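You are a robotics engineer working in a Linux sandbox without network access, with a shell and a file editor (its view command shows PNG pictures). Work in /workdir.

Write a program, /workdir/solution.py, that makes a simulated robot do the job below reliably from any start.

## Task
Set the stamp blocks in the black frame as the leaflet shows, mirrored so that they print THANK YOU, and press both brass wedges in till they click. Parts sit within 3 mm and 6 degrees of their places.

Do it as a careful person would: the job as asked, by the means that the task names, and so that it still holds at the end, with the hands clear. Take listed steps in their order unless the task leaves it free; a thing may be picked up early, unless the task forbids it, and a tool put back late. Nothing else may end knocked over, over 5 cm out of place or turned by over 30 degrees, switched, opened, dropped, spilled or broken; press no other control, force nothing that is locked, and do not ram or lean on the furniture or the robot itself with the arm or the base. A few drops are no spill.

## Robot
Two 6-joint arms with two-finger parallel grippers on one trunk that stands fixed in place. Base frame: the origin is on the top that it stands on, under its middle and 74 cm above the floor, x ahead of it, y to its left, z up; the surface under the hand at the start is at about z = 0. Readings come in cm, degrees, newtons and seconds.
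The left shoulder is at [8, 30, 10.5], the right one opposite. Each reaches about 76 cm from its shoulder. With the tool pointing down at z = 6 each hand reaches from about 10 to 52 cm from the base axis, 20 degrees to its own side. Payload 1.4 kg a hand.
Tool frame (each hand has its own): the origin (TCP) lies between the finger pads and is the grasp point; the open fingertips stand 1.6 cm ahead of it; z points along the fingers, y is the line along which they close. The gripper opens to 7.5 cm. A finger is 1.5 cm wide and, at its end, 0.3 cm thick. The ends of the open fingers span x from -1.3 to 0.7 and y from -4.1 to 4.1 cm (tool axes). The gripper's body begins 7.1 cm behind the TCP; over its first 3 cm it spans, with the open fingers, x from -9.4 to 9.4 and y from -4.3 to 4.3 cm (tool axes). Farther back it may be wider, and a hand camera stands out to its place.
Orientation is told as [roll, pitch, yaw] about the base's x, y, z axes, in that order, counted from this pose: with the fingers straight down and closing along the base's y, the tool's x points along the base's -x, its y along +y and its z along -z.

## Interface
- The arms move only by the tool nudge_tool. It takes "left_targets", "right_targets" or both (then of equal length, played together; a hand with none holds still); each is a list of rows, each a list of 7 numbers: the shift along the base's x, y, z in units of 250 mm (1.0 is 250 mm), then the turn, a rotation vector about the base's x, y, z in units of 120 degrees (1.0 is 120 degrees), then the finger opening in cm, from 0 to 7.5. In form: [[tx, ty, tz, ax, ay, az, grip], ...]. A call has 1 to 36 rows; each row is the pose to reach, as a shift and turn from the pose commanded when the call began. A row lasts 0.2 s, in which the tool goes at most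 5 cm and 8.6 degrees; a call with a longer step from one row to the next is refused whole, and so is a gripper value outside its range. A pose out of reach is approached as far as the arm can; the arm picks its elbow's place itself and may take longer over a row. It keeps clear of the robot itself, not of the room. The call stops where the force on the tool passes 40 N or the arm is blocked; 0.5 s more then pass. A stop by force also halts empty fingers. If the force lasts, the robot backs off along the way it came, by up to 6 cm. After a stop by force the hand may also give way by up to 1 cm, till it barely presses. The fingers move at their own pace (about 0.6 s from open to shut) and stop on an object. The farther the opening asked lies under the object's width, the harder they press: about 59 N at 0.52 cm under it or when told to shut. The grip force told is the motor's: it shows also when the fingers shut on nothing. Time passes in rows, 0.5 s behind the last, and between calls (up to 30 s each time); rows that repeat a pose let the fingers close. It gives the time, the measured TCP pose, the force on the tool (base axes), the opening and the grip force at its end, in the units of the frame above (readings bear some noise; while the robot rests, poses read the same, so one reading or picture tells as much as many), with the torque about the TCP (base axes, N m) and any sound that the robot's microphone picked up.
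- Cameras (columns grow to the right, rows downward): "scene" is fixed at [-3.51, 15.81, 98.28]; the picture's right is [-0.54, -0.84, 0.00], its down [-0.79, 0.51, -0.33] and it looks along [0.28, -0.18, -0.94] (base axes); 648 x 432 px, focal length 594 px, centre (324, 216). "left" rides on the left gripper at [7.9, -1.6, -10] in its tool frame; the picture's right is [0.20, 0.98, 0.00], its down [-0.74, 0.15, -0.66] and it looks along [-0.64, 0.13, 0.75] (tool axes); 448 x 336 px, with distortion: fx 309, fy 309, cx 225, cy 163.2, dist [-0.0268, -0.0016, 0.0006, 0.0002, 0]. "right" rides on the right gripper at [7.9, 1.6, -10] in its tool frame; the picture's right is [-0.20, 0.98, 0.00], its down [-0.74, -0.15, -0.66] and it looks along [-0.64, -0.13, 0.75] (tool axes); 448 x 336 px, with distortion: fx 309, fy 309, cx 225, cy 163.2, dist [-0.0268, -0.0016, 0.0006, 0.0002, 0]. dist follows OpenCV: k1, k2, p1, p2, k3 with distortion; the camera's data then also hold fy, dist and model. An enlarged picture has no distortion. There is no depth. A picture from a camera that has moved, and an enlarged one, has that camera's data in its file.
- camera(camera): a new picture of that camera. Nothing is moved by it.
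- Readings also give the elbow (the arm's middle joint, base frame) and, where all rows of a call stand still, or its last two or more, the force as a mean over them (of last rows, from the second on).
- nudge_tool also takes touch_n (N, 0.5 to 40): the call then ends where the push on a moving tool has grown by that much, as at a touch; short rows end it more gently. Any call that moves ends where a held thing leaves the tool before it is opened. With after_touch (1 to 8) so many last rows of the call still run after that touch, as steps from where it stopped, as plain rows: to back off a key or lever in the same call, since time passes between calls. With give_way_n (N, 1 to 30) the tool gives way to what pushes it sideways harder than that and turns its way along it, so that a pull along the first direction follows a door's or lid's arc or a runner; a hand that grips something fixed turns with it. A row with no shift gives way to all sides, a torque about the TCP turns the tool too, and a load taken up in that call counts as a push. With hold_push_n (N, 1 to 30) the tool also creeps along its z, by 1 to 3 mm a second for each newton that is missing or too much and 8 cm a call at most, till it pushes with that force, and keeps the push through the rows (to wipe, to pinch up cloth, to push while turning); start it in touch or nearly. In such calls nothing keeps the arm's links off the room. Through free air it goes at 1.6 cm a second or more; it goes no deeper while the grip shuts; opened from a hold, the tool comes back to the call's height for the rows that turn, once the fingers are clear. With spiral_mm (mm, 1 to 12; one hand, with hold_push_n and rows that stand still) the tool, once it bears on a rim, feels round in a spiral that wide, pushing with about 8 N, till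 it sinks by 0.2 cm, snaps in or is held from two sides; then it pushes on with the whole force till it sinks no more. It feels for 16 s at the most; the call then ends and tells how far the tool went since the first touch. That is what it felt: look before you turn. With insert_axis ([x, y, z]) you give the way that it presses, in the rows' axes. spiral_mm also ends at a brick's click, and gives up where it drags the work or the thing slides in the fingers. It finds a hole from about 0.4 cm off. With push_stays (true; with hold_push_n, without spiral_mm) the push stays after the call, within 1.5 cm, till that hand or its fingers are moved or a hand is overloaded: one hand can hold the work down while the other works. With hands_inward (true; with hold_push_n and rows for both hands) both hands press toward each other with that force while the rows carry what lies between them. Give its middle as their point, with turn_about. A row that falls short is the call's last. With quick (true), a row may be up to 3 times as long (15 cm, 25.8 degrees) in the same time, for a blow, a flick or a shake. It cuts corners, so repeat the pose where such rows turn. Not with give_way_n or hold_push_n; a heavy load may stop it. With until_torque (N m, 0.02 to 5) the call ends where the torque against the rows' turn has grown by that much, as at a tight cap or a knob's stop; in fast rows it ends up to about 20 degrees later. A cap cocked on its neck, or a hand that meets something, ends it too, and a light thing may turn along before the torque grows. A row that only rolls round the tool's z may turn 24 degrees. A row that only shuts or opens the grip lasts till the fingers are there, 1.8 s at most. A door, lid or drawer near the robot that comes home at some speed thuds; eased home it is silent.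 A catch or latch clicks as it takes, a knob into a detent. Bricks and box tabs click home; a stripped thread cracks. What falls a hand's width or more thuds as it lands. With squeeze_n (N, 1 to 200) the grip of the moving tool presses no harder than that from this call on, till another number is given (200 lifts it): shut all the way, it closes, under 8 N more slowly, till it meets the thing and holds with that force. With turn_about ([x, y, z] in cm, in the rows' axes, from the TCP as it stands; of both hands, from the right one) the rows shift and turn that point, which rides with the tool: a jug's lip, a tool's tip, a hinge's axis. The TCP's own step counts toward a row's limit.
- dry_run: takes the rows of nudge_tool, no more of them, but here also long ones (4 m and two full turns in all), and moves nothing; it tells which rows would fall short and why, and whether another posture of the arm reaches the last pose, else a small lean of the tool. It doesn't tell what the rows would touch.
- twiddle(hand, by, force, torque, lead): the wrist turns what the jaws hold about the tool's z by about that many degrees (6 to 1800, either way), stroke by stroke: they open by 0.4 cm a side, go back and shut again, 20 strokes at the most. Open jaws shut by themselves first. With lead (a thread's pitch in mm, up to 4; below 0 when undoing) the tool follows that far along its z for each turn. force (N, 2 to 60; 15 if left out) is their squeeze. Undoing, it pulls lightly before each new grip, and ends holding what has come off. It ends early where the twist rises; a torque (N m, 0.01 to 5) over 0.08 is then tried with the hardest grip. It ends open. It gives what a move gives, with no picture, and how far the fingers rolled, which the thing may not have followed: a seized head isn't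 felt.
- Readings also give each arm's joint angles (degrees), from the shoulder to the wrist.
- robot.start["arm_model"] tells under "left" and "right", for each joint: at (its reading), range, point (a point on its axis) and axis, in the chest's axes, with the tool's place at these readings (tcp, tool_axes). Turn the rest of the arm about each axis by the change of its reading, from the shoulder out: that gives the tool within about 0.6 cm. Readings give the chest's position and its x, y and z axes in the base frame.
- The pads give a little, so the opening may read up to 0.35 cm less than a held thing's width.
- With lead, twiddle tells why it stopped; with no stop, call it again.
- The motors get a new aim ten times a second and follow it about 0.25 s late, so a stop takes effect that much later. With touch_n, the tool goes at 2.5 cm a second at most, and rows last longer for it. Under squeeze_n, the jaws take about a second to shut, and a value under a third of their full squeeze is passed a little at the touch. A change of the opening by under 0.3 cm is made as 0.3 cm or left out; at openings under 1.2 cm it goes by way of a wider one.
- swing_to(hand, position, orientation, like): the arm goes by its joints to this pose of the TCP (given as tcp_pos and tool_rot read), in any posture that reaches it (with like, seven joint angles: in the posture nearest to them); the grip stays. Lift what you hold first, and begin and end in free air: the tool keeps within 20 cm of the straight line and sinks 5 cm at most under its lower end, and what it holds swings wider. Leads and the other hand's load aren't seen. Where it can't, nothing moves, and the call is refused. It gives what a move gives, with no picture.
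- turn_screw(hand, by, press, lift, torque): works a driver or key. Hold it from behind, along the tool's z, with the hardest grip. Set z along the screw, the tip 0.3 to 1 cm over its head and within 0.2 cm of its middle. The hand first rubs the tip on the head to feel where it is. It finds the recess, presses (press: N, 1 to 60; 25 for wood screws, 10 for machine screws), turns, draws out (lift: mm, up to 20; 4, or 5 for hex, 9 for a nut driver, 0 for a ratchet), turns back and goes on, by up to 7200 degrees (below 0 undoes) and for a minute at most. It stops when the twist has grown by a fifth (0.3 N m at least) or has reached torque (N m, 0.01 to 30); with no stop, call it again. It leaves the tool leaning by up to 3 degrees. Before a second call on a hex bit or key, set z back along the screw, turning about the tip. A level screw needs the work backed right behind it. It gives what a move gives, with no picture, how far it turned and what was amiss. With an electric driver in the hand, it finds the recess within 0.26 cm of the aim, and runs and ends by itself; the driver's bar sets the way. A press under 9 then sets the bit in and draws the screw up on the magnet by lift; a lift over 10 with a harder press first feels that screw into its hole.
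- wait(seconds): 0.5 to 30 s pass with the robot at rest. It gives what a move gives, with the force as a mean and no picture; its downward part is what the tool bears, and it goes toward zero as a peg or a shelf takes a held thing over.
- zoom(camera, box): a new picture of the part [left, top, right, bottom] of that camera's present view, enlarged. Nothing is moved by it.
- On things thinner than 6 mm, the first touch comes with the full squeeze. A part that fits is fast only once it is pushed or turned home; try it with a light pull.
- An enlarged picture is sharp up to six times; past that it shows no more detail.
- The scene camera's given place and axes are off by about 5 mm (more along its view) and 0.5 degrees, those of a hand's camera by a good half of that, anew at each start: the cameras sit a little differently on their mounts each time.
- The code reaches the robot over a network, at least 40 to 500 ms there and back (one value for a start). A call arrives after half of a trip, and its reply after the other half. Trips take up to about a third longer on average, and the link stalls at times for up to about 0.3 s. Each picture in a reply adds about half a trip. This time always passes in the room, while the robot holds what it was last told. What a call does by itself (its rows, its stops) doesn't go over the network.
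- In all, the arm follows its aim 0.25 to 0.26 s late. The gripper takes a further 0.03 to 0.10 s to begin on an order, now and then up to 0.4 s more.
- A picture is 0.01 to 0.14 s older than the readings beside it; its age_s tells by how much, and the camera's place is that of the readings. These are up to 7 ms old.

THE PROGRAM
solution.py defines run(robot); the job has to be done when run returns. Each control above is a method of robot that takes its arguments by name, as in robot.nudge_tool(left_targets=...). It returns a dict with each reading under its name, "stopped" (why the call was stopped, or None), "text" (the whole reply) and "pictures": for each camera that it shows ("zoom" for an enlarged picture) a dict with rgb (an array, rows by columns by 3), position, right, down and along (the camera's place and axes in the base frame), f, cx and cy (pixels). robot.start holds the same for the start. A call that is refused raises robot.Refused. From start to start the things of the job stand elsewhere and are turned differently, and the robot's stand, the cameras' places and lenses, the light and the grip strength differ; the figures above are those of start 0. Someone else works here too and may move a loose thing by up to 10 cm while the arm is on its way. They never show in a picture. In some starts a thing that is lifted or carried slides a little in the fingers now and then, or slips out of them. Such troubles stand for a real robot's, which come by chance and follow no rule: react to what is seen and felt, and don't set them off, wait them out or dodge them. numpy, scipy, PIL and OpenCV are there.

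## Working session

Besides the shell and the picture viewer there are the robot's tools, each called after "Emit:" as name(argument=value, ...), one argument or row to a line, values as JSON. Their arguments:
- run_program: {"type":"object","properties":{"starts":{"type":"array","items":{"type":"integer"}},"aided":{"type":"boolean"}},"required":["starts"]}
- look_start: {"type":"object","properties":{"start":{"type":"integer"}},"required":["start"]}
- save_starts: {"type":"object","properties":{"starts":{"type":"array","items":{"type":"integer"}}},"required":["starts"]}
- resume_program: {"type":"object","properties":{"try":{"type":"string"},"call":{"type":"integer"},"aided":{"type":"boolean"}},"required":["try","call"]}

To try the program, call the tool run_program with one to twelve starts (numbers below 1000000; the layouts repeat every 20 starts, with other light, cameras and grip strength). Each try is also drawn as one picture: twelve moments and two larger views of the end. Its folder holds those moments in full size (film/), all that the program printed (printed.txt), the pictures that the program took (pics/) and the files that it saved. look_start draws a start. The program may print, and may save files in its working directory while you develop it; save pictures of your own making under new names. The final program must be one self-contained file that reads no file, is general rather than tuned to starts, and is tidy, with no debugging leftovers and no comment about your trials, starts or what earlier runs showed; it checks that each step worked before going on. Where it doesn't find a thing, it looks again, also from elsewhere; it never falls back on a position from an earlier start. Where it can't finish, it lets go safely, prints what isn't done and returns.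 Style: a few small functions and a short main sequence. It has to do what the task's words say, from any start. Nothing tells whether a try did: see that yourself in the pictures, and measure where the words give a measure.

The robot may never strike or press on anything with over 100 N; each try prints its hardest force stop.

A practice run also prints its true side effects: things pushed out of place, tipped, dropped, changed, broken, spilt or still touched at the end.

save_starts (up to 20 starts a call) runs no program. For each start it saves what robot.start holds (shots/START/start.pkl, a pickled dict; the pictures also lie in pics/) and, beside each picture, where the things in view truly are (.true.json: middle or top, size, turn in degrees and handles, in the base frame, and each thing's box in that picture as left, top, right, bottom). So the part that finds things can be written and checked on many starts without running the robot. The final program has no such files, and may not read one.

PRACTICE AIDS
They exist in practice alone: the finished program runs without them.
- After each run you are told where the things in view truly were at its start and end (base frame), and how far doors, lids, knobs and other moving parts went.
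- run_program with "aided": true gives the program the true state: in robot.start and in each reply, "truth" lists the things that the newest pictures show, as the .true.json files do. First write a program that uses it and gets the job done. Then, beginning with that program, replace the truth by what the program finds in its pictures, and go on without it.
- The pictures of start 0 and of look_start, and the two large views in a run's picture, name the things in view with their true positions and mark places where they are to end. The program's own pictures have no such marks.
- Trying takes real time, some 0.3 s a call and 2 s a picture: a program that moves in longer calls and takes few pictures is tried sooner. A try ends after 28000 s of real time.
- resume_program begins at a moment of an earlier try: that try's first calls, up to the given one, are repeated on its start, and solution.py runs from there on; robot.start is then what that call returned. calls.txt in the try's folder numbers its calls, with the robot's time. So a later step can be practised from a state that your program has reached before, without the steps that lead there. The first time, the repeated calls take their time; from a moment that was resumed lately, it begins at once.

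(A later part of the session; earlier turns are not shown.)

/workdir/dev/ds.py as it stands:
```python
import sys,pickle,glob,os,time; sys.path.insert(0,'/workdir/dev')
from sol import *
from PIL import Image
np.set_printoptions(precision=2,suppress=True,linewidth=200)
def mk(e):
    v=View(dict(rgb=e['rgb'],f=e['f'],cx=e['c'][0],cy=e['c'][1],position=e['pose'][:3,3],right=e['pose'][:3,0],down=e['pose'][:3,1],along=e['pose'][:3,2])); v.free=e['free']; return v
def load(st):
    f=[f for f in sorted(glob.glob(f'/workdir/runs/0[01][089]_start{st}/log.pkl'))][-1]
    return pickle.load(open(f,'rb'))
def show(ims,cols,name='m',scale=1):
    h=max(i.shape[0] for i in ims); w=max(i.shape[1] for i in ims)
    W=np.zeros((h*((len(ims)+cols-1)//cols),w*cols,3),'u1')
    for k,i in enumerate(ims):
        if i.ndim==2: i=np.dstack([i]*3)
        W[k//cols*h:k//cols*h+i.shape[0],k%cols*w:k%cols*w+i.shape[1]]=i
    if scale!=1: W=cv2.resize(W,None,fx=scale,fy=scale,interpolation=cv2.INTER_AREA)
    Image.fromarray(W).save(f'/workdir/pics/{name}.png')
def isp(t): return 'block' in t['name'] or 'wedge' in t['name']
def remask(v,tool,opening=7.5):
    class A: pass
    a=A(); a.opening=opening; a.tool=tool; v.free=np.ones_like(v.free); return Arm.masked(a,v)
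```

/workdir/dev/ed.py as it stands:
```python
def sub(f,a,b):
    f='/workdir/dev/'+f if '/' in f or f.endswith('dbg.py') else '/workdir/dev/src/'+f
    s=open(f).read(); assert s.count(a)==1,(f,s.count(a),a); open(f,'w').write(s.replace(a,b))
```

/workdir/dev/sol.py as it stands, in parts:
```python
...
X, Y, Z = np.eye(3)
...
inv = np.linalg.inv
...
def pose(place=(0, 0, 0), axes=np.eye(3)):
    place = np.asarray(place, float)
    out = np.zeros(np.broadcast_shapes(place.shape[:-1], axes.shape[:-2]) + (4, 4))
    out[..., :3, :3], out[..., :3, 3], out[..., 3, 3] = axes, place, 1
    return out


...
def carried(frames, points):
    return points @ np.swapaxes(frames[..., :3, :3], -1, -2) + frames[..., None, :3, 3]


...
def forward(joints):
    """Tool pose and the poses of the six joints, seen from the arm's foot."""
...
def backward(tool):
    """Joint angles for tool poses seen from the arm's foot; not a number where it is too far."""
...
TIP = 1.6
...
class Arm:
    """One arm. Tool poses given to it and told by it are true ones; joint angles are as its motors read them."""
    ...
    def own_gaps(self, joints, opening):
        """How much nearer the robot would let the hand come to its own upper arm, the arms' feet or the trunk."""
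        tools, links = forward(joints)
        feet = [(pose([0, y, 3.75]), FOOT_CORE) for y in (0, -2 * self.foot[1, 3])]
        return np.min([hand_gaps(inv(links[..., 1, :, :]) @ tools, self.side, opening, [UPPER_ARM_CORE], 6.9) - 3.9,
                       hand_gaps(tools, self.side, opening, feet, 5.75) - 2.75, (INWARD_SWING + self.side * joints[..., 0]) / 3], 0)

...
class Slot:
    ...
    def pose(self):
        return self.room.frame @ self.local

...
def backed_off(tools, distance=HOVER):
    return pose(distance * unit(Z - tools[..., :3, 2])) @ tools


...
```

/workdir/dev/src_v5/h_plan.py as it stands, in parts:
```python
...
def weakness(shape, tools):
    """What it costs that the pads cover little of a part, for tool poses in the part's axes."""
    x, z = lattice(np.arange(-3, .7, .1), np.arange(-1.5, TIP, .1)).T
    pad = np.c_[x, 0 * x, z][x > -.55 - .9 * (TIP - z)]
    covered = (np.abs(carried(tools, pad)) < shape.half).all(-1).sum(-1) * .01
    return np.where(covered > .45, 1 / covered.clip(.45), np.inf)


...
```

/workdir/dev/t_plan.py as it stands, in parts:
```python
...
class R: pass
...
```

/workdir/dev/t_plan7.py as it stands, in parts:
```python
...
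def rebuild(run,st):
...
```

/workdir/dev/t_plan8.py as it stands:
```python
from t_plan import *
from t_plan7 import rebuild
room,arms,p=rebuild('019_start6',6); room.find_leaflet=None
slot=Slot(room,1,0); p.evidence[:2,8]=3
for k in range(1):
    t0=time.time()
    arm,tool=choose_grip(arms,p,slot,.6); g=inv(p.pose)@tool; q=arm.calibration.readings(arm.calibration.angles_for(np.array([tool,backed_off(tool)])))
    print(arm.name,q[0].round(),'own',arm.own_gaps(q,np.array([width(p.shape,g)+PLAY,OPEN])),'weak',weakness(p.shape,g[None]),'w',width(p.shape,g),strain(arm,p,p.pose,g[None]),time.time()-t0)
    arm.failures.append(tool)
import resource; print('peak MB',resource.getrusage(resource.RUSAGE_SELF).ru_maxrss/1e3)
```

```bash
cd /workdir/dev; export OMP_NUM_THREADS=1 OPENBLAS_NUM_THREADS=1; python3 - <<'E'
from ed import sub
sub('h_plan.py',"""    covered = (np.abs(carried(tools, pad)) < shape.half).all(-1).sum(-1) * .01
""","""    covered = sum((np.abs(carried(tools, piece)) < shape.half).all(-1).sum(-1) for piece in np.array_split(pad, 30)) * .01
""")
E
cd ..; python3 dev/build.py; cd dev; python3 t_plan8.py; cat t_plan7.py | head -40; cat t_plan.py | head -70
```

```text
right [ 48.  -6. 140.  63.   8. -19.] own [0.35 1.49] weak [1.28] w 2.319687685572395 [3.63] 4.930739164352417
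peak MB 305.136
from t_plan6 import *
from t_col import recs
import json
def rebuild(run,st):
    S=pickle.load(open(f'/workdir/shots/{st}/start.pkl','rb')); r=R(); r.start=S
    RR=[x for x in recs(f'../runs/{run}/views.pkl')]; F=[x for x in RR if x['kind']=='find']
    room=Room(F[0]['mat']); room.frame=F[-1]['frame']; arms=[Arm(r,n,room) for n in ('left','right')]
    files=sorted(glob.glob(f'../runs/{run}/pics/*zoom.json')); J=[json.load(open(f)) for f in files]
    calls=[int(l.split()[0]) for l in open(f'../runs/{run}/calls.txt') if 'zoom' in l]; assert len(calls)==len(J),(len(calls),len(J)); J=dict(zip(calls,J))
    for x in RR:
        j=J[x['call']]; P=pose(j['position'],Rotation.from_matrix(np.array([j['right'],j['down'],j['along']]).T).as_matrix())
        for arm in arms:
            q=backward(inv(arm.foot)@P@inv(arm.mount))
            if joint_room(q)>-2:
                keep=(arm.calibration.state.copy(),arm.calibration.covariance.copy()); arm.note(P@inv(arm.mount))
                if apart(arm.calibration.camera(q),x['pose'])<(1 if getattr(arm,'n',0)>6 else 5) and (getattr(arm,'n',0)>6 or P[1,3]*arm.side>0) and arm.calibration.learn(x['pose'],np.diag([.1]*3+[.3]*3)**2): arm.n=getattr(arm,'n',0)+1
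    for P,h in F[-1]['hiders'][1:]: room.parts.append(Part(WEDGE if h[0]<.7 else BLOCK,P))
    p=Part(WEDGE if F[-1]['known'][0] else BLOCK,F[-1]['known'][1]); room.parts.append(p)
    return room,arms,p
if __name__=='__main__':
    room,arms,p=rebuild('019_start6',6); print(p.place,[a.n for a in arms]); print(arms[1].calibration.state)
    sq=GRIPS[p.shape][0]; sk=(sq@SKEWS[:,None]).reshape(-1,4,4); rng=np.random.default_rng(0)
    sh=(sk@pose(np.array([[-.5,0,0],[.5,0,0],[-.9,0,0],[.9,0,0],[0,0,-.2]]))[:,None]).reshape(-1,4,4); c=cover(sh,p.shape)
    top=p.place+Z*(np.abs(p.pose[2,:3])@p.shape.half); n=20000
    off=(rng.uniform(-1,1,(n,3))*(p.shape.half-.3))@p.pose[:3,:3].T*[1,1,0]
    T=pose(top+off)@turn(Z,rng.uniform(-180,180,n))@turn(Y,rng.uniform(0,50,n))@turn(Z,rng.uniform(-180,180,n))@DOWN@pose([-.07,0,-TIP])
    for arm in arms: print([best(arm,p,G,op) for G,op in ((sq,None),(sk,None),(np.r_[sk,sh[c>.45]],None),(np.r_[sk,sh[c>.25]],None),(inv(p.pose)@T,0))])
from ds import *
from multiprocessing import Pool
import sol
cv2.setNumThreads(1)
class R: pass
def true_part(t,W):
    """pose guess from truth (lying parts: from fits)"""
def world(st):
    D=load(st); S=pickle.load(open(f'/workdir/shots/{st}/start.pkl','rb')); r=R(); r.start=S
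    room=Room(D['mat']); room.views=[remask(mk(e),e['tool']) for e in D['log']]; room.find_frame(); room.find_leaflet()
    last={}
    for x in pickle.load(open('mar.pkl','rb')):
        if x['st']==st and not x['rej']: last[x['i']]=x
    for x in last.values():
        p=Part(WEDGE if x['name']=='wedge' else BLOCK,D['W']@x['pose']); p.evidence=x['ev']; p.evidence[0,NAMES.index(x['name']) if p.shape is BLOCK else 0]+=2; room.parts.append(p)
    return room,[Arm(r,n,room) for n in ('left','right')]
def one(st):
    room,arms=world(st); out=[]; U=[]; loose=list(room.parts)
    for ri,row in enumerate(ROWS):
        for k,name in enumerate(row):
            c=[p for p in loose if p.name==name] or [p for p in loose if p.shape is (WEDGE if k==5 else BLOCK) and p.name=='K']
            slot=Slot(room,ri,k)
            if not c:
                p=Part(BLOCK,slot.pose); p.seated=True; room.parts.append(p); continue
            p=c[0]; loose.remove(p); slot.name=p.name; s=f'{name}'; t0=time.time()
            for n in range(5):
                try:
                    arm,tool=choose_grip(arms,p,slot,.6); arm.load=p; arm.hold=inv(tool)@p.pose
                    goal=choose_place(arms,arm,slot); fin=goal is None; goal=slot.pose if fin else goal; T=goal@inv(arm.hold); arm.load=None
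                except Trouble as e: s+=' !!'+str(e)+str(p.place); break
                ln=lambda T: np.degrees(np.arccos(-T[2,2].clip(-1,1)))*np.sign(-T[2,0])
                s+=f' {arm.name[0]}{ln(tool):.0f}>{ln(T):.0f}'; g=inv(p.pose)@tool; U.append((p.shape is WEDGE,np.abs(g[:3,1]).argmax(),fin,*np.round(carried(g,np.array([[.07,0,1.1]]))[0],1)+0)); p.pose=goal
                if fin: break
            p.pose=slot.pose; p.seated=True; out.append((s,n,time.time()-t0))
    return out,U
if __name__=='__main__':
    print({k.half[0]:len(v) for k,v in GRIPS.items()})
    O=Pool(2).map(one,range(20))
    O=[o[0] for o in O]
    for st,o in enumerate(O): print(st,' | '.join(x[0] for x in o if x[1]>0 or '!' in x[0] or '45' in x[0]))
    A=np.array([x[1:] for o in O for x in o]); print(np.bincount(A[:,0].astype(int)),A[:,1].mean(),A[:,1].max())
```

```bash
cd /workdir; cat runs/022_start46/printed.txt | head -60; grep -n "flower" runs/022_start46/dbg.txt | head -20; cat dev/dbg.py
```

```text
flower: the hand was stopped
flower: the hand was stopped
flower: the hand was stopped
flower: the hand was stopped
flower: the hand was stopped
flower: the hand was stopped
flower: something holds the hand up
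flower: the hand was stopped
flower: the hand was stopped
flower: the hand was stopped
flower: the hand was stopped
flower: the hand was stopped
flower: the hand was stopped
flower: the hand was stopped
flower: the hand was stopped
flower: the hand was stopped
Not done: flower, U, O, Y, heart, wedge (the flower could not be set)
202: 281   601  ==== advance flower cpu 81
218: 315   688     measure known m 2.13 sh 1.00 flower [  8.13 -17.56   1.  ] up[ 0.  1. -0.] ev[ 2.74  2.74 -7.27 -6.  ] err [-0.02 -0.    0.  ] yaw -82/97.0 tilt 90/90
222: 317   703    examine flower [  8.13 -17.56   1.  ] up[ 0.  1. -0.] ev[ 2.74  2.74 -7.27 -6.  ]
223: 317   703    take flower [  8.13 -17.56   1.  ] up[ 0.  1. -0.] ev[ 2.74  2.74 -7.27 -6.  ]
225: 321   712     measure known m 2.93 sh 1.00 flower [  8.15 -17.57   1.  ] up[-0.  1.  0.] ev[ 4.96  4.95 -7.27 -6.  ] err [-0.   -0.01  0.  ] yaw -83/97.0 tilt 90/90
227: 324   723     measure known m 1.44 sh 1.00 flower [  8.13 -17.57   1.  ] up[ 0.  1. -0.] ev[ 4.96  4.95 -7.27 -6.  ] err [-0.02 -0.01  0.  ] yaw -83/97.0 tilt 90/90
231: 326   734    examine flower [  8.13 -17.57   1.  ] up[ 0.  1. -0.] ev[ 4.96  4.95 -7.27 -6.  ]
232: 326   734    take flower [  8.13 -17.57   1.  ] up[ 0.  1. -0.] ev[ 4.96  4.95 -7.27 -6.  ]
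234: 329   742     measure new m 1.75 sh 0.73 flower [  8.14 -17.57   1.  ] up[0. 1. 0.] ev[ 7.16  7.14 -7.27 -6.  ] err [0.19 0.02 0.  ] yaw 97/97.0 tilt 90/90
235: 330   742     measure known m 2.89 sh 1.00 flower [  8.14 -17.58   1.  ] up[-0.  1.  0.] ev[ 9.35  9.32 -7.27 -6.  ] err [-0.01 -0.02  0.  ] yaw -83/97.0 tilt 90/90
239: 332   753    examine flower [  8.14 -17.58   1.  ] up[-0.  1.  0.] ev[ 9.35  9.32 -7.27 -6.  ]
240: 332   753    take flower [  8.14 -17.58   1.  ] up[-0.  1.  0.] ev[ 9.35  9.32 -7.27 -6.  ]
244: 333   760    examine flower [  8.14 -17.58   1.  ] up[-0.  1.  0.] ev[ 9.35  9.32 -7.27 -6.  ]
245: 333   760    take flower [  8.14 -17.58   1.  ] up[-0.  1.  0.] ev[ 9.35  9.32 -7.27 -6.  ]
247: 336   768     measure known m 2.95 sh 1.00 flower [  7.81 -17.49   1.  ] up[ 0.  1. -0.] ev[11.62 11.58 -7.27 -6.  ] err [-0.34  0.08 -0.  ] yaw -83/97.0 tilt 90/90
249: 339   780     measure known m 1.70 sh 1.00 flower [  8.11 -17.59   1.  ] up[ 0.  1. -0.] ev[11.62 11.58 -7.27 -6.  ] err [-0.04 -0.03  0.  ] yaw -83/97.0 tilt 90/90
251: 342   793     measure known m 2.80 sh 1.00 flower [  8.16 -17.58   1.  ] up[-0.  1.  0.] ev[13.87 13.82 -7.27 -6.  ] err [ 0.01 -0.01  0.  ] yaw -83/97.0 tilt 90/90
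255: 344   804    examine flower [  8.16 -17.58   1.  ] up[-0.  1.  0.] ev[13.87 13.82 -7.27 -6.  ]
256: 344   804    take flower [  8.16 -17.58   1.  ] up[-0.  1.  0.] ev[13.87 13.82 -7.27 -6.  ]
260: 345   811    examine flower [  8.16 -17.58   1.  ] up[-0.  1.  0.] ev[13.87 13.82 -7.27 -6.  ]
# development logging only: wraps the solution's functions (exec'd into its namespace)
import time as _t, pickle as _p, functools as _f, traceback as _tb
np.set_printoptions(precision=2, suppress=True, linewidth=220)
_S = dict(t=0, depth=0, truth=None, W=None, n=0, room=None, zooms=[], calls=0)
def _log(*a):
    with open('dbg.txt', 'a') as f: print('%4d %5.0f' % (_S['calls'], _S['t']), ' ' * _S['depth'], *a, file=f)
class _Robot:
    def __init__(s, r): s.r = r; s.start = r.start; s.Refused = r.Refused
    def __getattr__(s, n):
        def call(**k):
            x = getattr(s.r, n)(**k); _S['t'] = x.get('time_s', _S['t']); _S['calls'] += 1
            if x.get('truth') is not None and x.get('pictures'): _S['truth'] = x['truth']
            if x.get('stopped'): _log('STOPPED', x['stopped'])
            if n == 'nudge_tool':
                _S['reply'] = x
                for line in x['text'].splitlines():
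                    if line and not line.startswith(('left_', 'right_', 'chest', 'time_s', 'left joints', 'right joints', 'truth', 'stopped', 'stops so far')): _log('TEXT', line[:300])
            return x
        return call
def _true(frame, name=('block', 'wedge')):
    if not _S['truth'] or _S['W'] is None: return ''
    T = [t for t in _S['truth'] if any(n in t['name'] for n in name)]
    if not T: return 'no truth'
    P = carried(_S['W'], np.array([t['centre'] for t in T], float)); i = norm(P - frame[:3, 3], axis=1).argmin(); t = T[i]
    F = inv(_S['W']) @ frame; c = F[:3, 3] + (.1 * F[:3, 2] if 'wedge' not in t['name'] else 0)
    return 'err %s yaw %.0f/%s tilt %.0f/%s' % (c - t['centre'], np.degrees(np.arctan2(F[1, 0], F[0, 0])), t['yaw'], np.degrees(np.arccos(F[2, 2].clip(-1, 1))), t['tilt'])
def _save(view, items, tag):
    im = view.rgb.copy()
    for shape, T in items:
        p, h, w = shape.edges(T, view.eye)
        for a, b in zip(view.pixels((p - h * .5)[w > 0]), view.pixels((p + h * .5)[w > 0])):
            cv2.line(im, tuple(int(x) for x in (a * 16).clip(-1e5, 1e5)), tuple(int(x) for x in (b * 16).clip(-1e5, 1e5)), (255, 0, 0), 1, cv2.LINE_AA, 4)
    im[cv2.morphologyEx(view.free, cv2.MORPH_GRADIENT, np.ones((2, 2))) > 0] = (0, 160, 0)
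    cv2.putText(im, '%d %s' % (_S['calls'], tag), (4, 16), 0, .5, (255, 255, 255), 1)
    cv2.imwrite('d%04d_%s.jpg' % (_S['calls'], tag.split()[0]), im[..., ::-1])
def _keep(kind, view, **k):
    with open('views.pkl', 'ab') as f:
        _p.dump(dict(kind=kind, call=_S['calls'], f=view.focal, c=view.centre, pose=view.pose, free=np.packbits(view.free), truth=_S['truth'], W=_S['W'],
                     png=cv2.imencode('.png', view.rgb)[1], **k), f)
def _wrap(owner, name, before=None, after=None):
    g = globals(); fn = getattr(owner, name) if owner else g.get(name)
    if fn is None: return
    @_f.wraps(fn)
    def w(*a, **k):
        if before: before(*a, **k); _S['depth'] += 1
        try: r = fn(*a, **k)
        except Trouble as e:
            if not getattr(e, 'told', 0): e.told = 1; _log('TROUBLE in', name, e)
            raise
        finally:
            if before: _S['depth'] -= 1
        if after: after(r, *a, **k)
        return r
    setattr(owner, name, w) if owner else g.__setitem__(name, w)
def _ln(T): return 'lean %.0f' % (np.degrees(np.arccos(-T[2, 2].clip(-1, 1))) * np.sign(-T[2, 0]))
def _pt(p): return None if p is None else '%s%s %s up%s ev%s' % (p.name, '' if p.sure else '?', p.place, p.pose[2, :3].round(1), p.evidence.max(1))
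def _a_pic(r, *a, **k): _S['view'] = r
_wrap(Arm, 'picture', None, _a_pic)
def _a_find(r, view, room, place, hiders, known=None):
    _S['found'] = r; _save(view, [(r[2], r[3])], 'm %.2f %.2f' % r[:2]); _keep('find', view, place=place, hiders=hiders, mat=room.mat, frame=room.frame, known=known and (known.shape is WEDGE, known.pose))
_wrap(None, 'find_part', None, _a_find)
_wrap(None, 'measure', None, lambda r, arm, place, known=None: _log('measure', 'known' if known else 'new', 'm %.2f sh %.2f' % _S['found'][:2], _pt(r) or place, _true(_S['found'][3])))
def _a_look(r, arm):
    d = np.trace(arm.calibration.doubt()[:3, :3]) ** .5
    if d > .5 or arm.doubts: _log('look', arm.name, 'doubt %.2f' % d, 'doubts', arm.doubts)
_wrap(Arm, 'look', None, _a_look)
for _n in ('survey', 'examine', 'put_down', 'clear_away', 'inspect'):
    _wrap(None, _n, lambda *a, _n=_n, **k: _log(_n, *[_pt(x) for x in a if isinstance(x, Part)]))
_wrap(None, 'keep_trying', lambda arms, step, slot: _log('====', step.__name__, slot.name, 'cpu %.0f' % _t.process_time()))
_wrap(None, 'advance', lambda *a: _S.pop('slot', 0))
_wrap(None, 'take', lambda arms, part, slot: _log('take', _pt(part)), lambda r, *a: _log('taken', r.name, 'opening', r.opening))
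_wrap(None, 'choose_grip', None, lambda r, arms, part, slot, *a: _log('grip', r[0].name, _ln(r[1]), 'pad', carried(inv(part.pose) @ r[1], np.array([[.07, 0, 1.1]]))[0], 'axis', np.abs((inv(part.pose) @ r[1])[:3, 1]).argmax(), r[0].calibration.angles_for(r[1]).round()))
_wrap(None, 'choose_place', None, lambda r, arms, arm, slot: _log('place', 'slot' if r is None else (r[:3, 3], r[2, :3].round(), _ln(r @ inv(arm.hold)))))
def _b_seat(arms, arm, slot): _S['slot'] = slot; _log('insert', arm.name, _ln(slot.pose @ inv(arm.hold)))
_wrap(None, 'insert', _b_seat, lambda r, *a: _S.pop('slot', 0))
def _b_press(arms, slot): _S['slot'] = slot; _log('press')
_wrap(None, 'press', _b_press, lambda r, *a: _S.pop('slot', 0))
def _a_check(r, arm, part, slot):
    _log('check', r, slot.name, 'TRUE', _true(slot.pose)); _save(_S['view'], [(part.shape, part.pose)], 'check')
    _keep('check', _S['view'], expect=part.pose, hiders=arm.room.solids(part), wedge=part.shape is WEDGE, name=slot.name)
_wrap(None, 'sits', None, _a_check); _sits0 = sits
def _b_load(arm): _S['hold'] = arm.hold
def _a_load(r, arm):
    _log('see_load', r, 'change', between(_S['hold'], arm.hold), _true(arm.tool @ arm.hold)); _save(_S['view'], [(arm.load.shape, arm.tool @ arm.hold)], 'load')
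    _keep('load', _S['view'], tool=arm.tool, hold=_S['hold'], wedge=arm.load.shape is WEDGE, name=arm.load.name, opening=arm.opening)
_wrap(None, 'see_load', _b_load, _a_load)
def _b_frame(arms, arm): _S['frame'] = arm.room.frame
def _a_frame(r, arms, arm):
    view = _S['view']
    _log('frame', 'sup %.2f sh %.2f' % fit(view, FRAME, arm.room.frame, np.diag([.5, .5, .02, .1, .1, 3]) ** 2, .4, arm.room.solids(FRAME))[1:], between(_S['frame'], arm.room.frame)[[0, 1, 5]], _true(arm.room.frame, ('frame',))); _save(view, [(FRAME, arm.room.frame)], 'frame')
    _keep('frame', view, frame=_S['frame'], hiders=arm.room.solids(FRAME))
_wrap(None, 'measure_frame', _b_frame, _a_frame)
def _a_nudge(r, arm, commands, **k):
    if 'slot' in _S and (arm.retreat is not None or k):
        s = _S['slot'].pose; L = inv(s) @ (arm.load.pose if arm.load else arm.tool @ pose([.07, 0, TIP]))
        L = L @ FLIPS[1] if L[0, 0] < 0 else L
        _log('at' if arm.load else 'tip', between(pose(), L) if arm.load else L[:3, 3], 'F', (np.array(_S['reply'][arm.name + '_contact_force']) @ s[:3, :3]).round(1), len(commands), k or '')
_wrap(Arm, 'nudge', None, _a_nudge)
def _b_reach(arm, tool, within): _S['c0'] = _S['calls']
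def _a_reach(r, arm, tool, within):
    if within <= .12 and 'slot' not in _S: _log('reach', _S['calls'] - _S['c0'], between(arm.tool, tool))
_wrap(Arm, 'reach', _b_reach, _a_reach)
_run = run
def run(robot):
    r = _Robot(robot); tr = robot.start.get('truth')
    if tr:
        mc = [t for t in tr if t['name'] == 'craft mat'][0]['centre']
        _S['W'] = find_mat(View(robot.start['pictures']['scene'])) @ inv(pose([mc[0], mc[1], .6]) @ turn(Z, -90))
    try: _run(r)
    except Exception: _log(_tb.format_exc()); raise
    _log('end cpu %.0f' % _t.process_time())
```

```bash
cd /workdir; sed -n 223,400p runs/022_start46/dbg.txt | grep -v "measure\|examine\|take flower" | cut -c1-260 | head -90
```

```text
 317   703     grip right lean 20 pad [ 0.03  0.24 -0.87] axis 0 [ 78. -18. 143.  60. -18. -61.]
 321   712     grip right lean -18 pad [ 0.03  0.35 -1.03] axis 0 [ 55.   0. 134.  64.   3. -34.]
 324   723     grip right lean -18 pad [ 0.03  0.35 -1.03] axis 0 [ 55.   0. 134.  64.   3. -34.]
 326   734      TEXT right hand out of reach, approached as far as the arm can: row 2 (row 2: the arm would meet the robot's body; short by 0.7 cm and 1.0 degrees)
 326   734      TROUBLE in nudge the hand was stopped
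 326   734     grip right lean 20 pad [ 0.03  0.24 -0.87] axis 0 [ 78. -18. 142.  61. -18. -61.]
 330   742     grip right lean 20 pad [ 0.03  0.24 -0.87] axis 0 [ 78. -18. 142.  61. -18. -61.]
 332   753      TEXT right hand out of reach, approached as far as the arm can: row 1 (row 1: the arm would meet the robot's body; short by 1.3 cm and 3.0 degrees)
 332   753      TROUBLE in nudge the hand was stopped
 332   753     grip right lean -18 pad [ 0.03  0.35 -1.03] axis 0 [ 55.   0. 134.  64.   3. -34.]
 333   760      TEXT right hand out of reach, approached as far as the arm can: row 2 (row 2: the arm would meet the robot's body; short by 0.3 cm and 1.0 degrees)
 333   760      TROUBLE in nudge the hand was stopped
 333   760     grip right lean 20 pad [ 0.03  0.24 -0.87] axis 0 [ 78. -18. 142.  61. -18. -61.]
 336   768     grip right lean -18 pad [-0.82  0.55  0.03] axis 2 [ 74.   2. 131.  64.   5.  12.]
 339   780     grip right lean 20 pad [ 0.03  0.24 -0.87] axis 0 [ 78. -18. 143.  61. -18. -62.]
 342   793     grip right lean 20 pad [ 0.03  0.24 -0.87] axis 0 [ 78. -18. 142.  61. -18. -61.]
 344   804      TEXT right hand out of reach, approached as far as the arm can: row 2 (row 2: the arm would meet the robot's body; short by 0.8 cm and 1.0 degrees)
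 344   804      TROUBLE in nudge the hand was stopped
 344   804     grip right lean -20 pad [-0.01  0.55 -0.82] axis 0 [ 38. -12. 143.  57.  18. -19.]
 345   811      TEXT right hand out of reach, approached as far as the arm can: row 1 (row 1: the arm would meet the robot's body; short by 0.4 cm and 1.0 degrees)
 345   811      TROUBLE in nudge the hand was stopped
 345   811     grip right lean -18 pad [ 0.03  0.35 -1.03] axis 0 [ 55.   0. 134.  64.   3. -34.]
 348   819     grip right lean -18 pad [ 0.03  0.35 -1.03] axis 0 [ 55.   0. 134.  64.   3. -34.]
 353   835      TROUBLE in reach something holds the hand up
 353   835     grip right lean -18 pad [-0.82  0.55  0.03] axis 2 [ 73.   2. 131.  64.   5.  13.]
 357   848     grip right lean 20 pad [ 0.03  0.24 -0.87] axis 0 [ 78. -18. 143.  60. -18. -61.]
 360   861     grip right lean 20 pad [ 0.03  0.24 -0.87] axis 0 [ 78. -18. 143.  60. -18. -61.]
 362   872      TEXT right hand out of reach, approached as far as the arm can: row 2 (row 2: the arm would meet the robot's body; short by 0.3 cm and 0.0 degrees)
 362   872      TROUBLE in nudge the hand was stopped
 362   872     grip right lean -20 pad [-0.01  0.55 -0.82] axis 0 [ 38. -12. 144.  57.  18. -19.]
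 363   879      TEXT right hand out of reach, approached as far as the arm can: row 1 (row 1: the arm would meet the robot's body; short by 0.5 cm and 1.0 degrees)
 363   879      TROUBLE in nudge the hand was stopped
 363   879     grip right lean -18 pad [ 0.03  0.35 -1.03] axis 0 [ 55.   0. 134.  64.   3. -34.]
 364   886     TEXT right hand out of reach, approached as far as the arm can: row 1 (row 1: the arm would meet the robot's body; short by 0.3 cm and 2.0 degrees)
 364   886     TROUBLE in nudge the hand was stopped
 364   886     grip right lean 20 pad [ 0.03  0.24 -0.87] axis 0 [ 78. -18. 143.  60. -18. -61.]
 367   894     grip right lean -30 pad [-0.    0.43 -1.08] axis 0 [ 39.   8. 133.  65.  15. -27.]
 370   906     grip right lean 16 pad [ 0.03  0.6  -0.9 ] axis 0 [ 65.  -8. 136.  65.  -8. -58.]
 373   917     grip right lean -16 pad [ 0.03  0.6  -0.9 ] axis 0 [ 65.  -8. 136.  65.  -8. -58.]
 375   928      TEXT right hand out of reach, approached as far as the arm can: row 1 (row 1: the arm would meet the robot's body; short by 0.7 cm and 2.0 degrees)
 375   928      TROUBLE in nudge the hand was stopped
 375   928     grip right lean -18 pad [-0.82  0.55  0.03] axis 2 [ 73.   2. 131.  64.   5.  13.]
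 379   942     grip right lean -20 pad [-0.01  0.55 -0.82] axis 0 [ 38. -12. 144.  57.  18. -19.]
 380   954     TEXT right hand out of reach, approached as far as the arm can: row 17 (row 17: the arm would meet the robot's body; short by 0.4 cm and 2.0 degrees)
 380   954     TROUBLE in nudge the hand was stopped
 380   954     grip right lean 15 pad [ 0.02  0.23 -0.87] axis 0 [ 73. -30. 148.  55. -13. -49.]
 383   964     grip right lean 15 pad [ 0.02  0.23 -0.87] axis 0 [ 73. -30. 148.  55. -13. -49.]
 385   974      TEXT right hand out of reach, approached as far as the arm can: row 1 (row 1: the arm would meet the robot's body; short by 0.7 cm and 1.0 degrees)
 385   974      TROUBLE in nudge the hand was stopped
 385   974     grip right lean -18 pad [ 0.03  0.35 -1.03] axis 0 [ 55.   0. 134.  64.   3. -34.]
 386   982     TEXT right hand out of reach, approached as far as the arm can: row 2 (row 2: the arm would meet the robot's body; short by 0.2 cm and 5.0 degrees)
 386   982     TROUBLE in nudge the hand was stopped
 386   982     grip right lean -20 pad [-0.01  0.55 -0.82] axis 0 [ 38. -12. 143.  57.  18. -19.]
 387   990     TEXT right hand out of reach, approached as far as the arm can: row 5 (row 5: the arm would meet the robot's body; short by 0.4 cm and 7.0 degrees)
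 387   990     TROUBLE in nudge the hand was stopped
 387   990     grip right lean 15 pad [ 0.02  0.23 -0.87] axis 0 [ 73. -30. 148.  55. -13. -49.]
 390   998     grip right lean 15 pad [ 0.02  0.23 -0.87] axis 0 [ 74. -30. 148.  55. -13. -49.]
 392  1009      TEXT right hand out of reach, approached as far as the arm can: row 1 (row 1: the arm would meet the robot's body; short by 0.7 cm and 2.0 degrees)
 392  1009      TROUBLE in nudge the hand was stopped
 392  1009   TROUBLE in keep_trying the flower could not be set
 392  1009  clear_away
 393  1010    TEXT right hand out of reach, approached as far as the arm can: row 2 (row 2: the arm would meet the robot's body; short by 0.8 cm and 2.0 degrees)
 393  1010    TROUBLE in nudge the hand was stopped
 394  1013  end cpu 298
```

```bash
cd /workdir/dev; export OMP_NUM_THREADS=1 OPENBLAS_NUM_THREADS=1; python3 t_side.py | cut -c1-170; cat x_side.py
```

```text
Counter({"the arm would meet the robot's body": 2977, 'joint 6 at its end (1 is at the shoulder)': 204, 'joint 4 at its end (1 is at the shoulder)': 13, 'the arm would me
own 2202 margin pct [-4.25 -4.25 -3.05 -0.65  0.85  2.35  2.65  2.65]
   -9 -2 22156 refused 0.91
   -2 -1 6345 refused 0.88
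   -1 -0.5 2861 refused 0.80
   -0.5 0 2596 refused 0.41
   0 0.3 1435 refused 0.12
   0.3 0.6 1265 refused 0.02
   0.6 1 1591 refused 0.01
   1 1.5 1586 refused 0.00
   1.5 9 3488 refused 0.00
  m 2.7 [-61.  16. 125.  74.   3.  45.] tip [  4.  -11.7   1.3] z [-0.23  0.52 -0.82] y [0.34 0.84 0.43] model 0.6
  m 2.7 [-72.  14. 126.  71.   6.  29.] tip [  3.7 -11.7   1. ] z [-0.05  0.52 -0.85] y [0.72 0.61 0.33] model 1.2
  m 2.7 [-82.   4. 132.  69.  21.  55.] tip [  4.9 -11.7   1.3] z [ 0.31  0.44 -0.84] y [0.45 0.72 0.53] model -0.5
  m 2.7 [-68.  -5. 135.  64.   8.  36.] tip [  4.7 -11.7   1.5] z [ 0.04  0.28 -0.96] y [0.53 0.81 0.25] model 1.3
  m 2.7 [-44.  -4. 139.  61. -12.  23.] tip [  4.2 -11.7   1.1] z [-0.34  0.04 -0.94] y [ 0.32  0.94 -0.08] model 0.9
  m 2.7 [-72.  16. 124.  72.  10.  31.] tip [  4.7 -11.7   1.1] z [-0.    0.55 -0.83] y [0.69 0.6  0.4 ] model 1.9
  m 2.7 [-55.  -3. 138.  60.  -8.  15.] tip [  3.8 -11.7   0.6] z [-0.25  0.13 -0.96] y [ 0.63  0.78 -0.06] model 1.3
  m 2.7 [-86.  15. 126.  72.  20.  34.] tip [  4.8 -11.7   1.4] z [ 0.3   0.54 -0.79] y [0.75 0.37 0.54] model -1.5
  m 2.7 [-55.   2. 132.  66.  -3.  23.] tip [  5.  -11.7   1.6] z [-0.23  0.24 -0.94] y [0.53 0.84 0.09] model 1.8
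  m 2.7 [-41. -16. 145.  56. -14.  20.] tip [  4.3 -11.7   0.8] z [-0.23 -0.12 -0.97] y [ 0.33  0.92 -0.2 ] model 1.0
  m 2.7 [-44. -20. 147.  55. -10.  29.] tip [  4.5 -11.7   0.6] z [-0.15 -0.09 -0.98] y [ 0.26  0.96 -0.13] model 0.7
  m 2.7 [-69.  25. 120.  75.  -1.   1.] tip [  4.  -11.7   1. ] z [-0.25  0.59 -0.77] y [ 0.93  0.38 -0.  ] model 1.6
  m 2.7 [-39.   9. 134.  65. -17.  18.] tip [  4.1 -11.7   1.1] z [-0.53  0.06 -0.85] y [ 0.25  0.96 -0.09] model 1.0
  m 2.7 [-74.  16. 124.  74.  11.  37.] tip [  4.  -11.7   1.6] z [ 0.03  0.58 -0.81] y [0.64 0.62 0.46] model 1.1
  m 2.7 [-30.   3. 138.  63. -21.  20.] tip [  4.6 -11.7   1.5] z [-0.51 -0.11 -0.85] y [ 0.06  0.98 -0.16] model 0.9
  m 2.7 [-63.   6. 131.  66.   2.  25.] tip [  4.3 -11.7   0.7] z [-0.15  0.35 -0.92] y [0.64 0.75 0.18] model 1.7
  m 2.7 [-49.   4. 134.  64.  -5.  35.] tip [  4.5 -11.7   0.6] z [-0.31  0.23 -0.92] y [0.25 0.96 0.15] model 1.2
  m 2.7 [-65.  17. 124.  72.  -1.  17.] tip [  3.8 -11.7   1.3] z [-0.24  0.5  -0.83] y [0.76 0.63 0.16] model 1.4
  m 2.7 [-56.  14. 128.  68.  -8.  10.] tip [  3.9 -11.7   0.7] z [-0.39  0.33 -0.86] y [ 0.69  0.72 -0.04] model 1.8
  m 2.7 [-60.  20. 124.  72.  -8.  13.] tip [  2.8 -11.7   1.2] z [-0.42  0.45 -0.79] y [0.7  0.71 0.03] model 0.7
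  m 2.7 [-73.  20. 123.  74.   6.  27.] tip [  3.3 -11.7   1. ] z [-0.08  0.6  -0.8 ] y [0.76 0.56 0.34] model 1.1
  m 2.7 [-64.   6. 130.  67.   1.  18.] tip [  4.3 -11.7   1.3] z [-0.16  0.35 -0.92] y [0.74 0.66 0.13] model 1.8
across 1098 margin pct [-4.25 -4.25 -1.85 -0.35  0.85  2.35  2.65  2.65]
   -9 -2 14390 refused 0.83
   -2 -1 3811 refused 0.75
   -1 -0.5 1478 refused 0.62
   -0.5 0 1345 refused 0.26
   0 0.3 673 refused 0.07
   0.3 0.6 639 refused 0.09
   0.6 1 715 refused 0.07
   1 1.5 754 refused 0.03
   1.5 9 1424 refused 0.02
  m 2.7 [-69.  35.  94.  32. -28.  89.] tip [  5.  -48.3   1.5] z [-0.34 -0.44 -0.83] y [-0.32  0.89 -0.34] model 1.3
  m 2.7 [-74.  45.  71.  57. -41. -79.] tip [  4.7 -48.3   0.5] z [-0.61 -0.28 -0.74] y [ 0.41 -0.91  0.01] model 0.6
  m 2.7 [-78.  20. 122.  -1.  -4. 114.] tip [  4.8 -48.3   1.3] z [ 0.06 -0.63 -0.77] y [-0.55  0.63 -0.55] model 1.0
  m 2.7 [-68.  39.  90.  38. -35. 100.] tip [  4.4 -48.3   0.8] z [-0.47 -0.38 -0.8 ] y [-0.5   0.86 -0.12] model 1.6
  m 2.7 [-76.  50.  57.  71. -36. -84.] tip [  4.8 -48.3   1.4] z [-0.56 -0.18 -0.81] y [ 0.32 -0.95 -0.02] model 0.4
  m 2.7 [-70.  56.  56.  78. -31. 107.] tip [  4.  -48.3   1. ] z [-0.54 -0.04 -0.84] y [-0.56  0.77  0.31] model 1.7
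  m 2.7 [-71.  47.  70.  61. -23.  97.] tip [  4.5 -48.3   0.6] z [-0.35 -0.16 -0.92] y [-0.42  0.91  0.01] model 1.6
  m 2.7 [-70.  45.  78.  52. -34.  91.] tip [  3.3 -48.3   0.7] z [-0.49 -0.26 -0.83] y [-0.36  0.93 -0.08] model 0.6
  m 2.7 [-79.  49.  56.  73.  -0.  95.] tip [  5.  -48.3   1.4] z [ 0.01 -0.03 -1.  ] y [-0.27  0.96 -0.03] model 0.7
  m 2.7 [-70.  49.  67.  66. -29. 104.] tip [  3.9 -48.3   0.8] z [-0.46 -0.13 -0.88] y [-0.52  0.84  0.16] model 1.5
  m 2.7 [-72.  36.  88.  41. -19.  91.] tip [  4.7 -48.3   0.9] z [-0.24 -0.34 -0.91] y [-0.31  0.92 -0.26] model 1.3
  m 2.7 [-76.  44.  69.  61.  -9.  92.] tip [  5.  -48.3   1.1] z [-0.12 -0.14 -0.98] y [-0.28  0.95 -0.1 ] model 1.2
  m 2.7 [-68.  53.  62.  59. -38.  39.] tip [  4.9 -48.3   1.3] z [-0.54 -0.31 -0.78] y [ 0.35  0.77 -0.54] model 0.7
  m 2.7 [-70.  53.  61.  70. -31.  94.] tip [  3.4 -48.3   1.2] z [-0.51 -0.11 -0.85] y [-0.4   0.91  0.12] model 0.7
  m 2.7 [-77.  35.  83.  46.  -5.  86.] tip [  4.9 -48.3   1.3] z [-0.02 -0.28 -0.96] y [-0.14  0.95 -0.28] model 0.8
  m 2.7 [-72.  47.  68.  66. -26. 110.] tip [  3.6 -48.3   1.2] z [-0.42 -0.11 -0.9 ] y [-0.58  0.8   0.17] model 1.1
  m 2.7 [-77.  23. 113.  10.  -7.  96.] tip [  5.  -48.3   1.3] z [ 0.02 -0.58 -0.82] y [-0.29  0.78 -0.56] model 1.2
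  m 2.7 [-73.  26. 110.  14. -22. 110.] tip [  3.7 -48.3   1.5] z [-0.22 -0.54 -0.81] y [-0.56  0.75 -0.35] model 0.8
  m 2.7 [-72.  41.  79.  50. -23.  87.] tip [  4.3 -48.3   1.2] z [-0.31 -0.28 -0.91] y [-0.25  0.95 -0.2 ] model 0.8
  m 2.7 [-69.  53.  62.  61. -57. -51.] tip [  4.  -48.3   1.4] z [-0.77 -0.34 -0.54] y [ 0.61 -0.65 -0.46] model 1.4
  m 2.7 [-73.  46.  68.  57. -44. -60.] tip [  4.7 -48.3   1.1] z [-0.63 -0.32 -0.7 ] y [ 0.62 -0.76 -0.21] model 1.5
  m 2.7 [-69.  55.  59.  72. -34.  88.] tip [  3.3 -48.3   1.2] z [-0.56 -0.12 -0.82] y [-0.32  0.94  0.08] model 0.5

import pickle, os
def run(robot):
    room = Room(find_mat(View(robot.start['pictures']['scene'])))
    arms = [Arm(robot, name, room) for name in ('left', 'right')]
    st = int(os.getcwd().split('start')[-1]); rng = np.random.default_rng(st); log = []
    for a in arms: a.park()
    for a in arms: a.set_grip(3.2)
    for k in range(1100):
        side = 1 if k % 2 else -1                    # the foot beside which the part lies
        a = arms[(side < 0) ^ (k % 6 > 3)]
        while True:
            n = 200
            T = pose(np.c_[rng.uniform(5.5, 11, n), np.full(n, 18.2 * side), rng.uniform(.4, 1.6, n)]) @ turn(Z, rng.uniform(-180, 180, n)) @ turn(Y, np.sqrt(rng.uniform(0, 1, n)) * 58) @ turn(Z, rng.uniform(-180, 180, n)) @ DOWN @ pose([0, 0, -TIP])
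            Ts = pose(np.linspace(-4.1, 2.5, 23)[:, None, None] * Y * side) @ T
            q = backward(inv(a.foot) @ Ts)
            ok = (joint_room(q).min(0) > 2) & (hand_gaps(T, a.side, 3.2, [(pose(-9 * Z), (99, 99, 9))], 1) > .05)
            if ok.any(): q = q[:, ok.argmax()]; break
        qs = np.r_[a.joints + np.linspace(0, 1, 14)[1:-1, None] * (q[0] - a.joints), q]
        steps = between(a.command, a.foot @ forward(qs)[0]) / np.repeat([25, 120], 3)
        try: t = robot.dry_run(**{a.name + '_targets': np.c_[steps, np.full(len(steps), 3.2)].tolist()})['text']
        except robot.Refused as e: t = 'REFUSED ' + str(e)
        log.append((a.name, side, qs, t))
    pickle.dump(log, open('dry.pkl', 'wb'))
```

```bash
cd /workdir; ls runs/022_start46 | grep -v jpg; sed -n 318,334p runs/022_start46/calls.txt | cut -c1-400
```

```text
calls.txt
dbg.txt
film
film.png
pics
printed.txt
solution.py
views.pkl
318 710.2 s nudge_tool
319 712.5 s nudge_tool
320 712.9 s zoom
321 713.8 s zoom
322 723.2 s nudge_tool
323 723.6 s zoom
324 724.4 s zoom
325 732.3 s nudge_tool
326 733.6 s nudge_tool
327 742.2 s nudge_tool
328 742.6 s zoom
329 743.4 s zoom
330 744.2 s zoom
331 752.4 s nudge_tool
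332 753.4 s nudge_tool
333 760.4 s nudge_tool
334 767.9 s nudge_tool
```

```bash
cd /workdir/dev; export OMP_NUM_THREADS=1 OPENBLAS_NUM_THREADS=1; cat > t_plan10.py <<'E'
from t_plan import *
from t_plan7 import rebuild
np.set_printoptions(precision=2,suppress=True,linewidth=220)
room,arms,p=rebuild('022_start46',6) if 0 else rebuild('019_start6',6)
print(p.pose); arm=arms[1]; print(arm.calibration.state[0],arm.foot[:3,3])
for q in ([78,-18,143,60,-18,-61],[55,0,134,64,3,-34],[38,-12,143,57,18,-19],[74,2,131,64,5,12],[65,-8,136,65,-8,-58],[73,-30,148,55,-13,-49]):
    T=arm.foot@forward(np.array(q,float))[0]
    print(q,'tip',carried(inv(arm.foot)@T,TIP*Z[None])[0],'x',T[:3,0],'y',T[:3,1],'z',T[:3,2])
    Q=backward(inv(arm.foot)@np.array([backed_off(T,d) for d in (0,1,2,3,4)]))
    print('   narrow',arm.own_gaps(Q,2.7),'open',arm.own_gaps(Q,7.5))
E
python3 t_plan10.py; grep -n "flower\|right arm\|stand" ../runs/022_start46/printed.txt | head -3; cat ../shots/6/pics/*scene*.true.json | python3 -c "
import json,sys
for t in json.load(sys.stdin)['things'] if 0 else []: pass" 2>/dev/null; ls ../shots/6/pics
```

```text
[[  0.13  -0.    -0.99   8.37]
 [ -0.99  -0.    -0.13 -18.61]
 [ -0.     1.    -0.     1.  ]
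 [  0.     0.     0.     1.  ]]
[-1.42 -0.71 -0.14 -0.16 -0.17 -0.44] [  6. -30.   0.]
[78, -18, 143, 60, -18, -61] tip [ 4.63 12.27  0.83] x [-0.92 -0.32 -0.23] y [-0.27  0.94 -0.23] z [ 0.29 -0.15 -0.95]
   narrow [0.34 0.48 0.63 0.47 0.29] open [0.19 0.28 0.38 0.47 0.29]
[55, 0, 134, 64, 3, -34] tip [ 4.35 12.16  1.09] x [-0.9  -0.32  0.28] y [-0.37  0.92 -0.13] z [-0.22 -0.22 -0.95]
   narrow [1.27 1.17 1.16 1.4  1.83] open [1.29 1.14 1.17 1.44 1.91]
[38, -12, 143, 57, 18, -19] tip [ 4.71 12.55  1.3 ] x [-0.92 -0.32  0.23] y [-0.27  0.93  0.24] z [-0.29  0.16 -0.94]
   narrow [1.49 1.42 1.38 1.44 1.72] open [1.76 1.56 1.37 1.37 1.58]
[74, 2, 131, 64, 5, 12] tip [ 3.02 13.    1.3 ] x [-0.06 -0.96  0.27] y [-0.98  0.1   0.14] z [-0.16 -0.26 -0.95]
   narrow [0.5  0.72 0.94 1.18 1.41] open [0.5  0.72 0.94 1.18 1.41]
[65, -8, 136, 65, -8, -58] tip [ 4.54 12.46  1.51] x [-0.99 -0.14  0.  ] y [-0.13  0.96 -0.26] z [ 0.03 -0.26 -0.96]
   narrow [0.93 0.99 1.06 1.34 1.82] open [0.14 0.14 0.29 0.72 1.35]
[73, -30, 148, 55, -13, -49] tip [ 4.79 12.7   1.09] x [-0.89 -0.39 -0.25] y [-0.39  0.92 -0.05] z [ 0.25  0.05 -0.97]
   narrow [0.58 0.74 0.91 1.08 1.25] open [0.89 0.94 0.99 1.07 1.22]
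1:flower: the hand was stopped
2:flower: the hand was stopped
3:flower: the hand was stopped
000_left.json
000_left.png
000_left.true.json
000_right.json
000_right.png
000_right.true.json
000_scene.json
000_scene.png
000_scene.true.json
```

```bash
cd /workdir/dev; export OMP_NUM_THREADS=1 OPENBLAS_NUM_THREADS=1; cat > t_plan10.py <<'E'
from t_plan import *
import json
np.set_printoptions(precision=2,suppress=True,linewidth=220)
run='022_start46'
S=pickle.load(open(f'/workdir/shots/6/start.pkl','rb')); r=R(); r.start=S; arm=Arm(r,'right',None)
files=sorted(glob.glob(f'../runs/{run}/pics/*zoom.json')); J=[json.load(open(f)) for f in files]
calls=[int(l.split()[0]) for l in open(f'../runs/{run}/calls.txt') if 'zoom' in l]; J=dict(zip(calls,J))
for c in (321,324,330,336,339,342,348,357,360,367,370,373,383,390):
    j=J[c]; P=pose(j['position'],Rotation.from_matrix(np.array([j['right'],j['down'],j['along']]).T).as_matrix())
    T=P@inv(arm.mount); q=backward(inv(arm.foot)@T)
    print(c,q.round(),'tip',carried(inv(arm.foot)@T,TIP*Z[None])[0],'x',T[:3,0],'y',T[:3,1],'z',T[:3,2])
    Q=backward(inv(arm.foot)@np.array([backed_off(T,-d) for d in (0,1,2,3,4)]))
    print('   narrow',arm.own_gaps(Q,2.7),'open',arm.own_gaps(Q,7.5))
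E
python3 t_plan10.py
```

```text
321 [ 82. -20. 135.  75. -21. -59.] tip [ 4.69 10.31  5.3 ] x [-0.87 -0.44 -0.21] y [-0.35  0.87 -0.34] z [ 0.34 -0.22 -0.92]
   narrow [-0.2   0.02  0.23  0.44  0.35] open [-0.2   0.02  0.23  0.46  0.68]
324 [ 54.  -3. 128.  78.   1. -29.] tip [ 4.19 10.17  5.71] x [-0.86 -0.37  0.35] y [-0.45  0.88 -0.17] z [-0.25 -0.31 -0.92]
   narrow [ 1.03  0.35 -0.13 -0.3  -0.16] open [2.12 1.49 1.02 0.76 0.75]
330 [ 81. -20. 135.  73. -21. -59.] tip [ 4.83 10.89  5.13] x [-0.87 -0.43 -0.23] y [-0.35  0.88 -0.31] z [ 0.34 -0.19 -0.92]
   narrow [-0.13  0.09  0.31  0.53  0.52] open [-0.13  0.09  0.31  0.53  0.75]
336 [ 80. -20. 135.  73. -20. -60.] tip [ 4.49 11.05  5.11] x [-0.89 -0.39 -0.21] y [-0.32  0.9  -0.3 ] z [ 0.31 -0.2  -0.93]
   narrow [0.24 0.44 0.4  0.29 0.19] open [0.24 0.44 0.64 0.84 0.97]
339 [ 74.   5. 124.  76.   5.  15.] tip [ 2.92 12.34  4.72] x [-0.   -0.93  0.38] y [-0.98  0.08  0.18] z [-0.2  -0.37 -0.91]
   narrow [1.14 0.68 0.45 0.51 0.41] open [1.26 0.96 0.62 0.55 0.41]
342 [ 81. -20. 136.  75. -20. -59.] tip [4.44 9.95 5.28] x [-0.88 -0.43 -0.2 ] y [-0.35  0.87 -0.34] z [ 0.32 -0.23 -0.92]
   narrow [-0.04  0.17  0.3   0.18  0.1 ] open [-0.04  0.17  0.39  0.6   0.82]
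348 [ 55.  -2. 128.  78.   2. -30.] tip [ 3.86 10.44  5.68] x [-0.86 -0.35  0.36] y [-0.43  0.88 -0.17] z [-0.26 -0.3  -0.92]
   narrow [ 0.78  0.05 -0.47 -0.66 -0.49] open [1.78 1.12 0.62 0.34 0.36]
357 [ 72.   1. 125.  75.   3.  19.] tip [ 4.44 11.98  5.01] x [ 0.03 -0.95  0.31] y [-0.99  0.02  0.17] z [-0.16 -0.31 -0.93]
   narrow [1.11 0.59 0.31 0.32 0.42] open [1.1  0.49 0.1  0.02 0.18]
360 [ 81. -20. 135.  76. -21. -59.] tip [4.61 9.99 5.33] x [-0.88 -0.42 -0.2 ] y [-0.34  0.88 -0.34] z [ 0.32 -0.23 -0.92]
   narrow [0.07 0.28 0.45 0.34 0.25] open [0.07 0.28 0.5  0.71 0.93]
367 [ 80. -20. 135.  74. -20. -59.] tip [ 4.52 10.43  5.13] x [-0.89 -0.42 -0.2 ] y [-0.34  0.88 -0.32] z [ 0.31 -0.22 -0.93]
   narrow [0.27 0.44 0.34 0.24 0.15] open [0.27 0.47 0.68 0.88 1.09]
370 [ 37.   6. 127.  82.  11. -20.] tip [4.24 9.19 6.33] x [-0.79 -0.17  0.59] y [-0.25  0.97 -0.05] z [-0.56 -0.19 -0.81]
   narrow [ 1.26  0.39 -0.4  -0.99 -1.16] open [ 1.69  0.93  0.18 -0.38 -0.64]
373 [ 66. -10. 131.  77. -12. -53.] tip [4.77 9.72 5.06] x [-0.97 -0.25  0.03] y [-0.24  0.9  -0.37] z [ 0.07 -0.36 -0.93]
   narrow [0.81 0.41 0.27 0.27 0.29] open [1.81 1.3  0.98 0.88 0.89]
383 [ 76. -32. 140.  69. -17. -47.] tip [ 5.01 10.38  5.  ] x [-0.84 -0.49 -0.25] y [-0.46  0.87 -0.17] z [ 0.3  -0.03 -0.95]
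   narrow [1.13 1.   0.93 0.85 0.81] open [1.56 1.49 1.52 1.29 1.19]
390 [ 75. -33. 140.  72. -17. -46.] tip [4.87 9.14 5.24] x [-0.83 -0.5  -0.22] y [-0.47  0.86 -0.2 ] z [ 0.29 -0.06 -0.95]
   narrow [ 0.21  0.06  0.   -0.    0.01] open [1.11 0.95 0.95 0.62 0.45]
```

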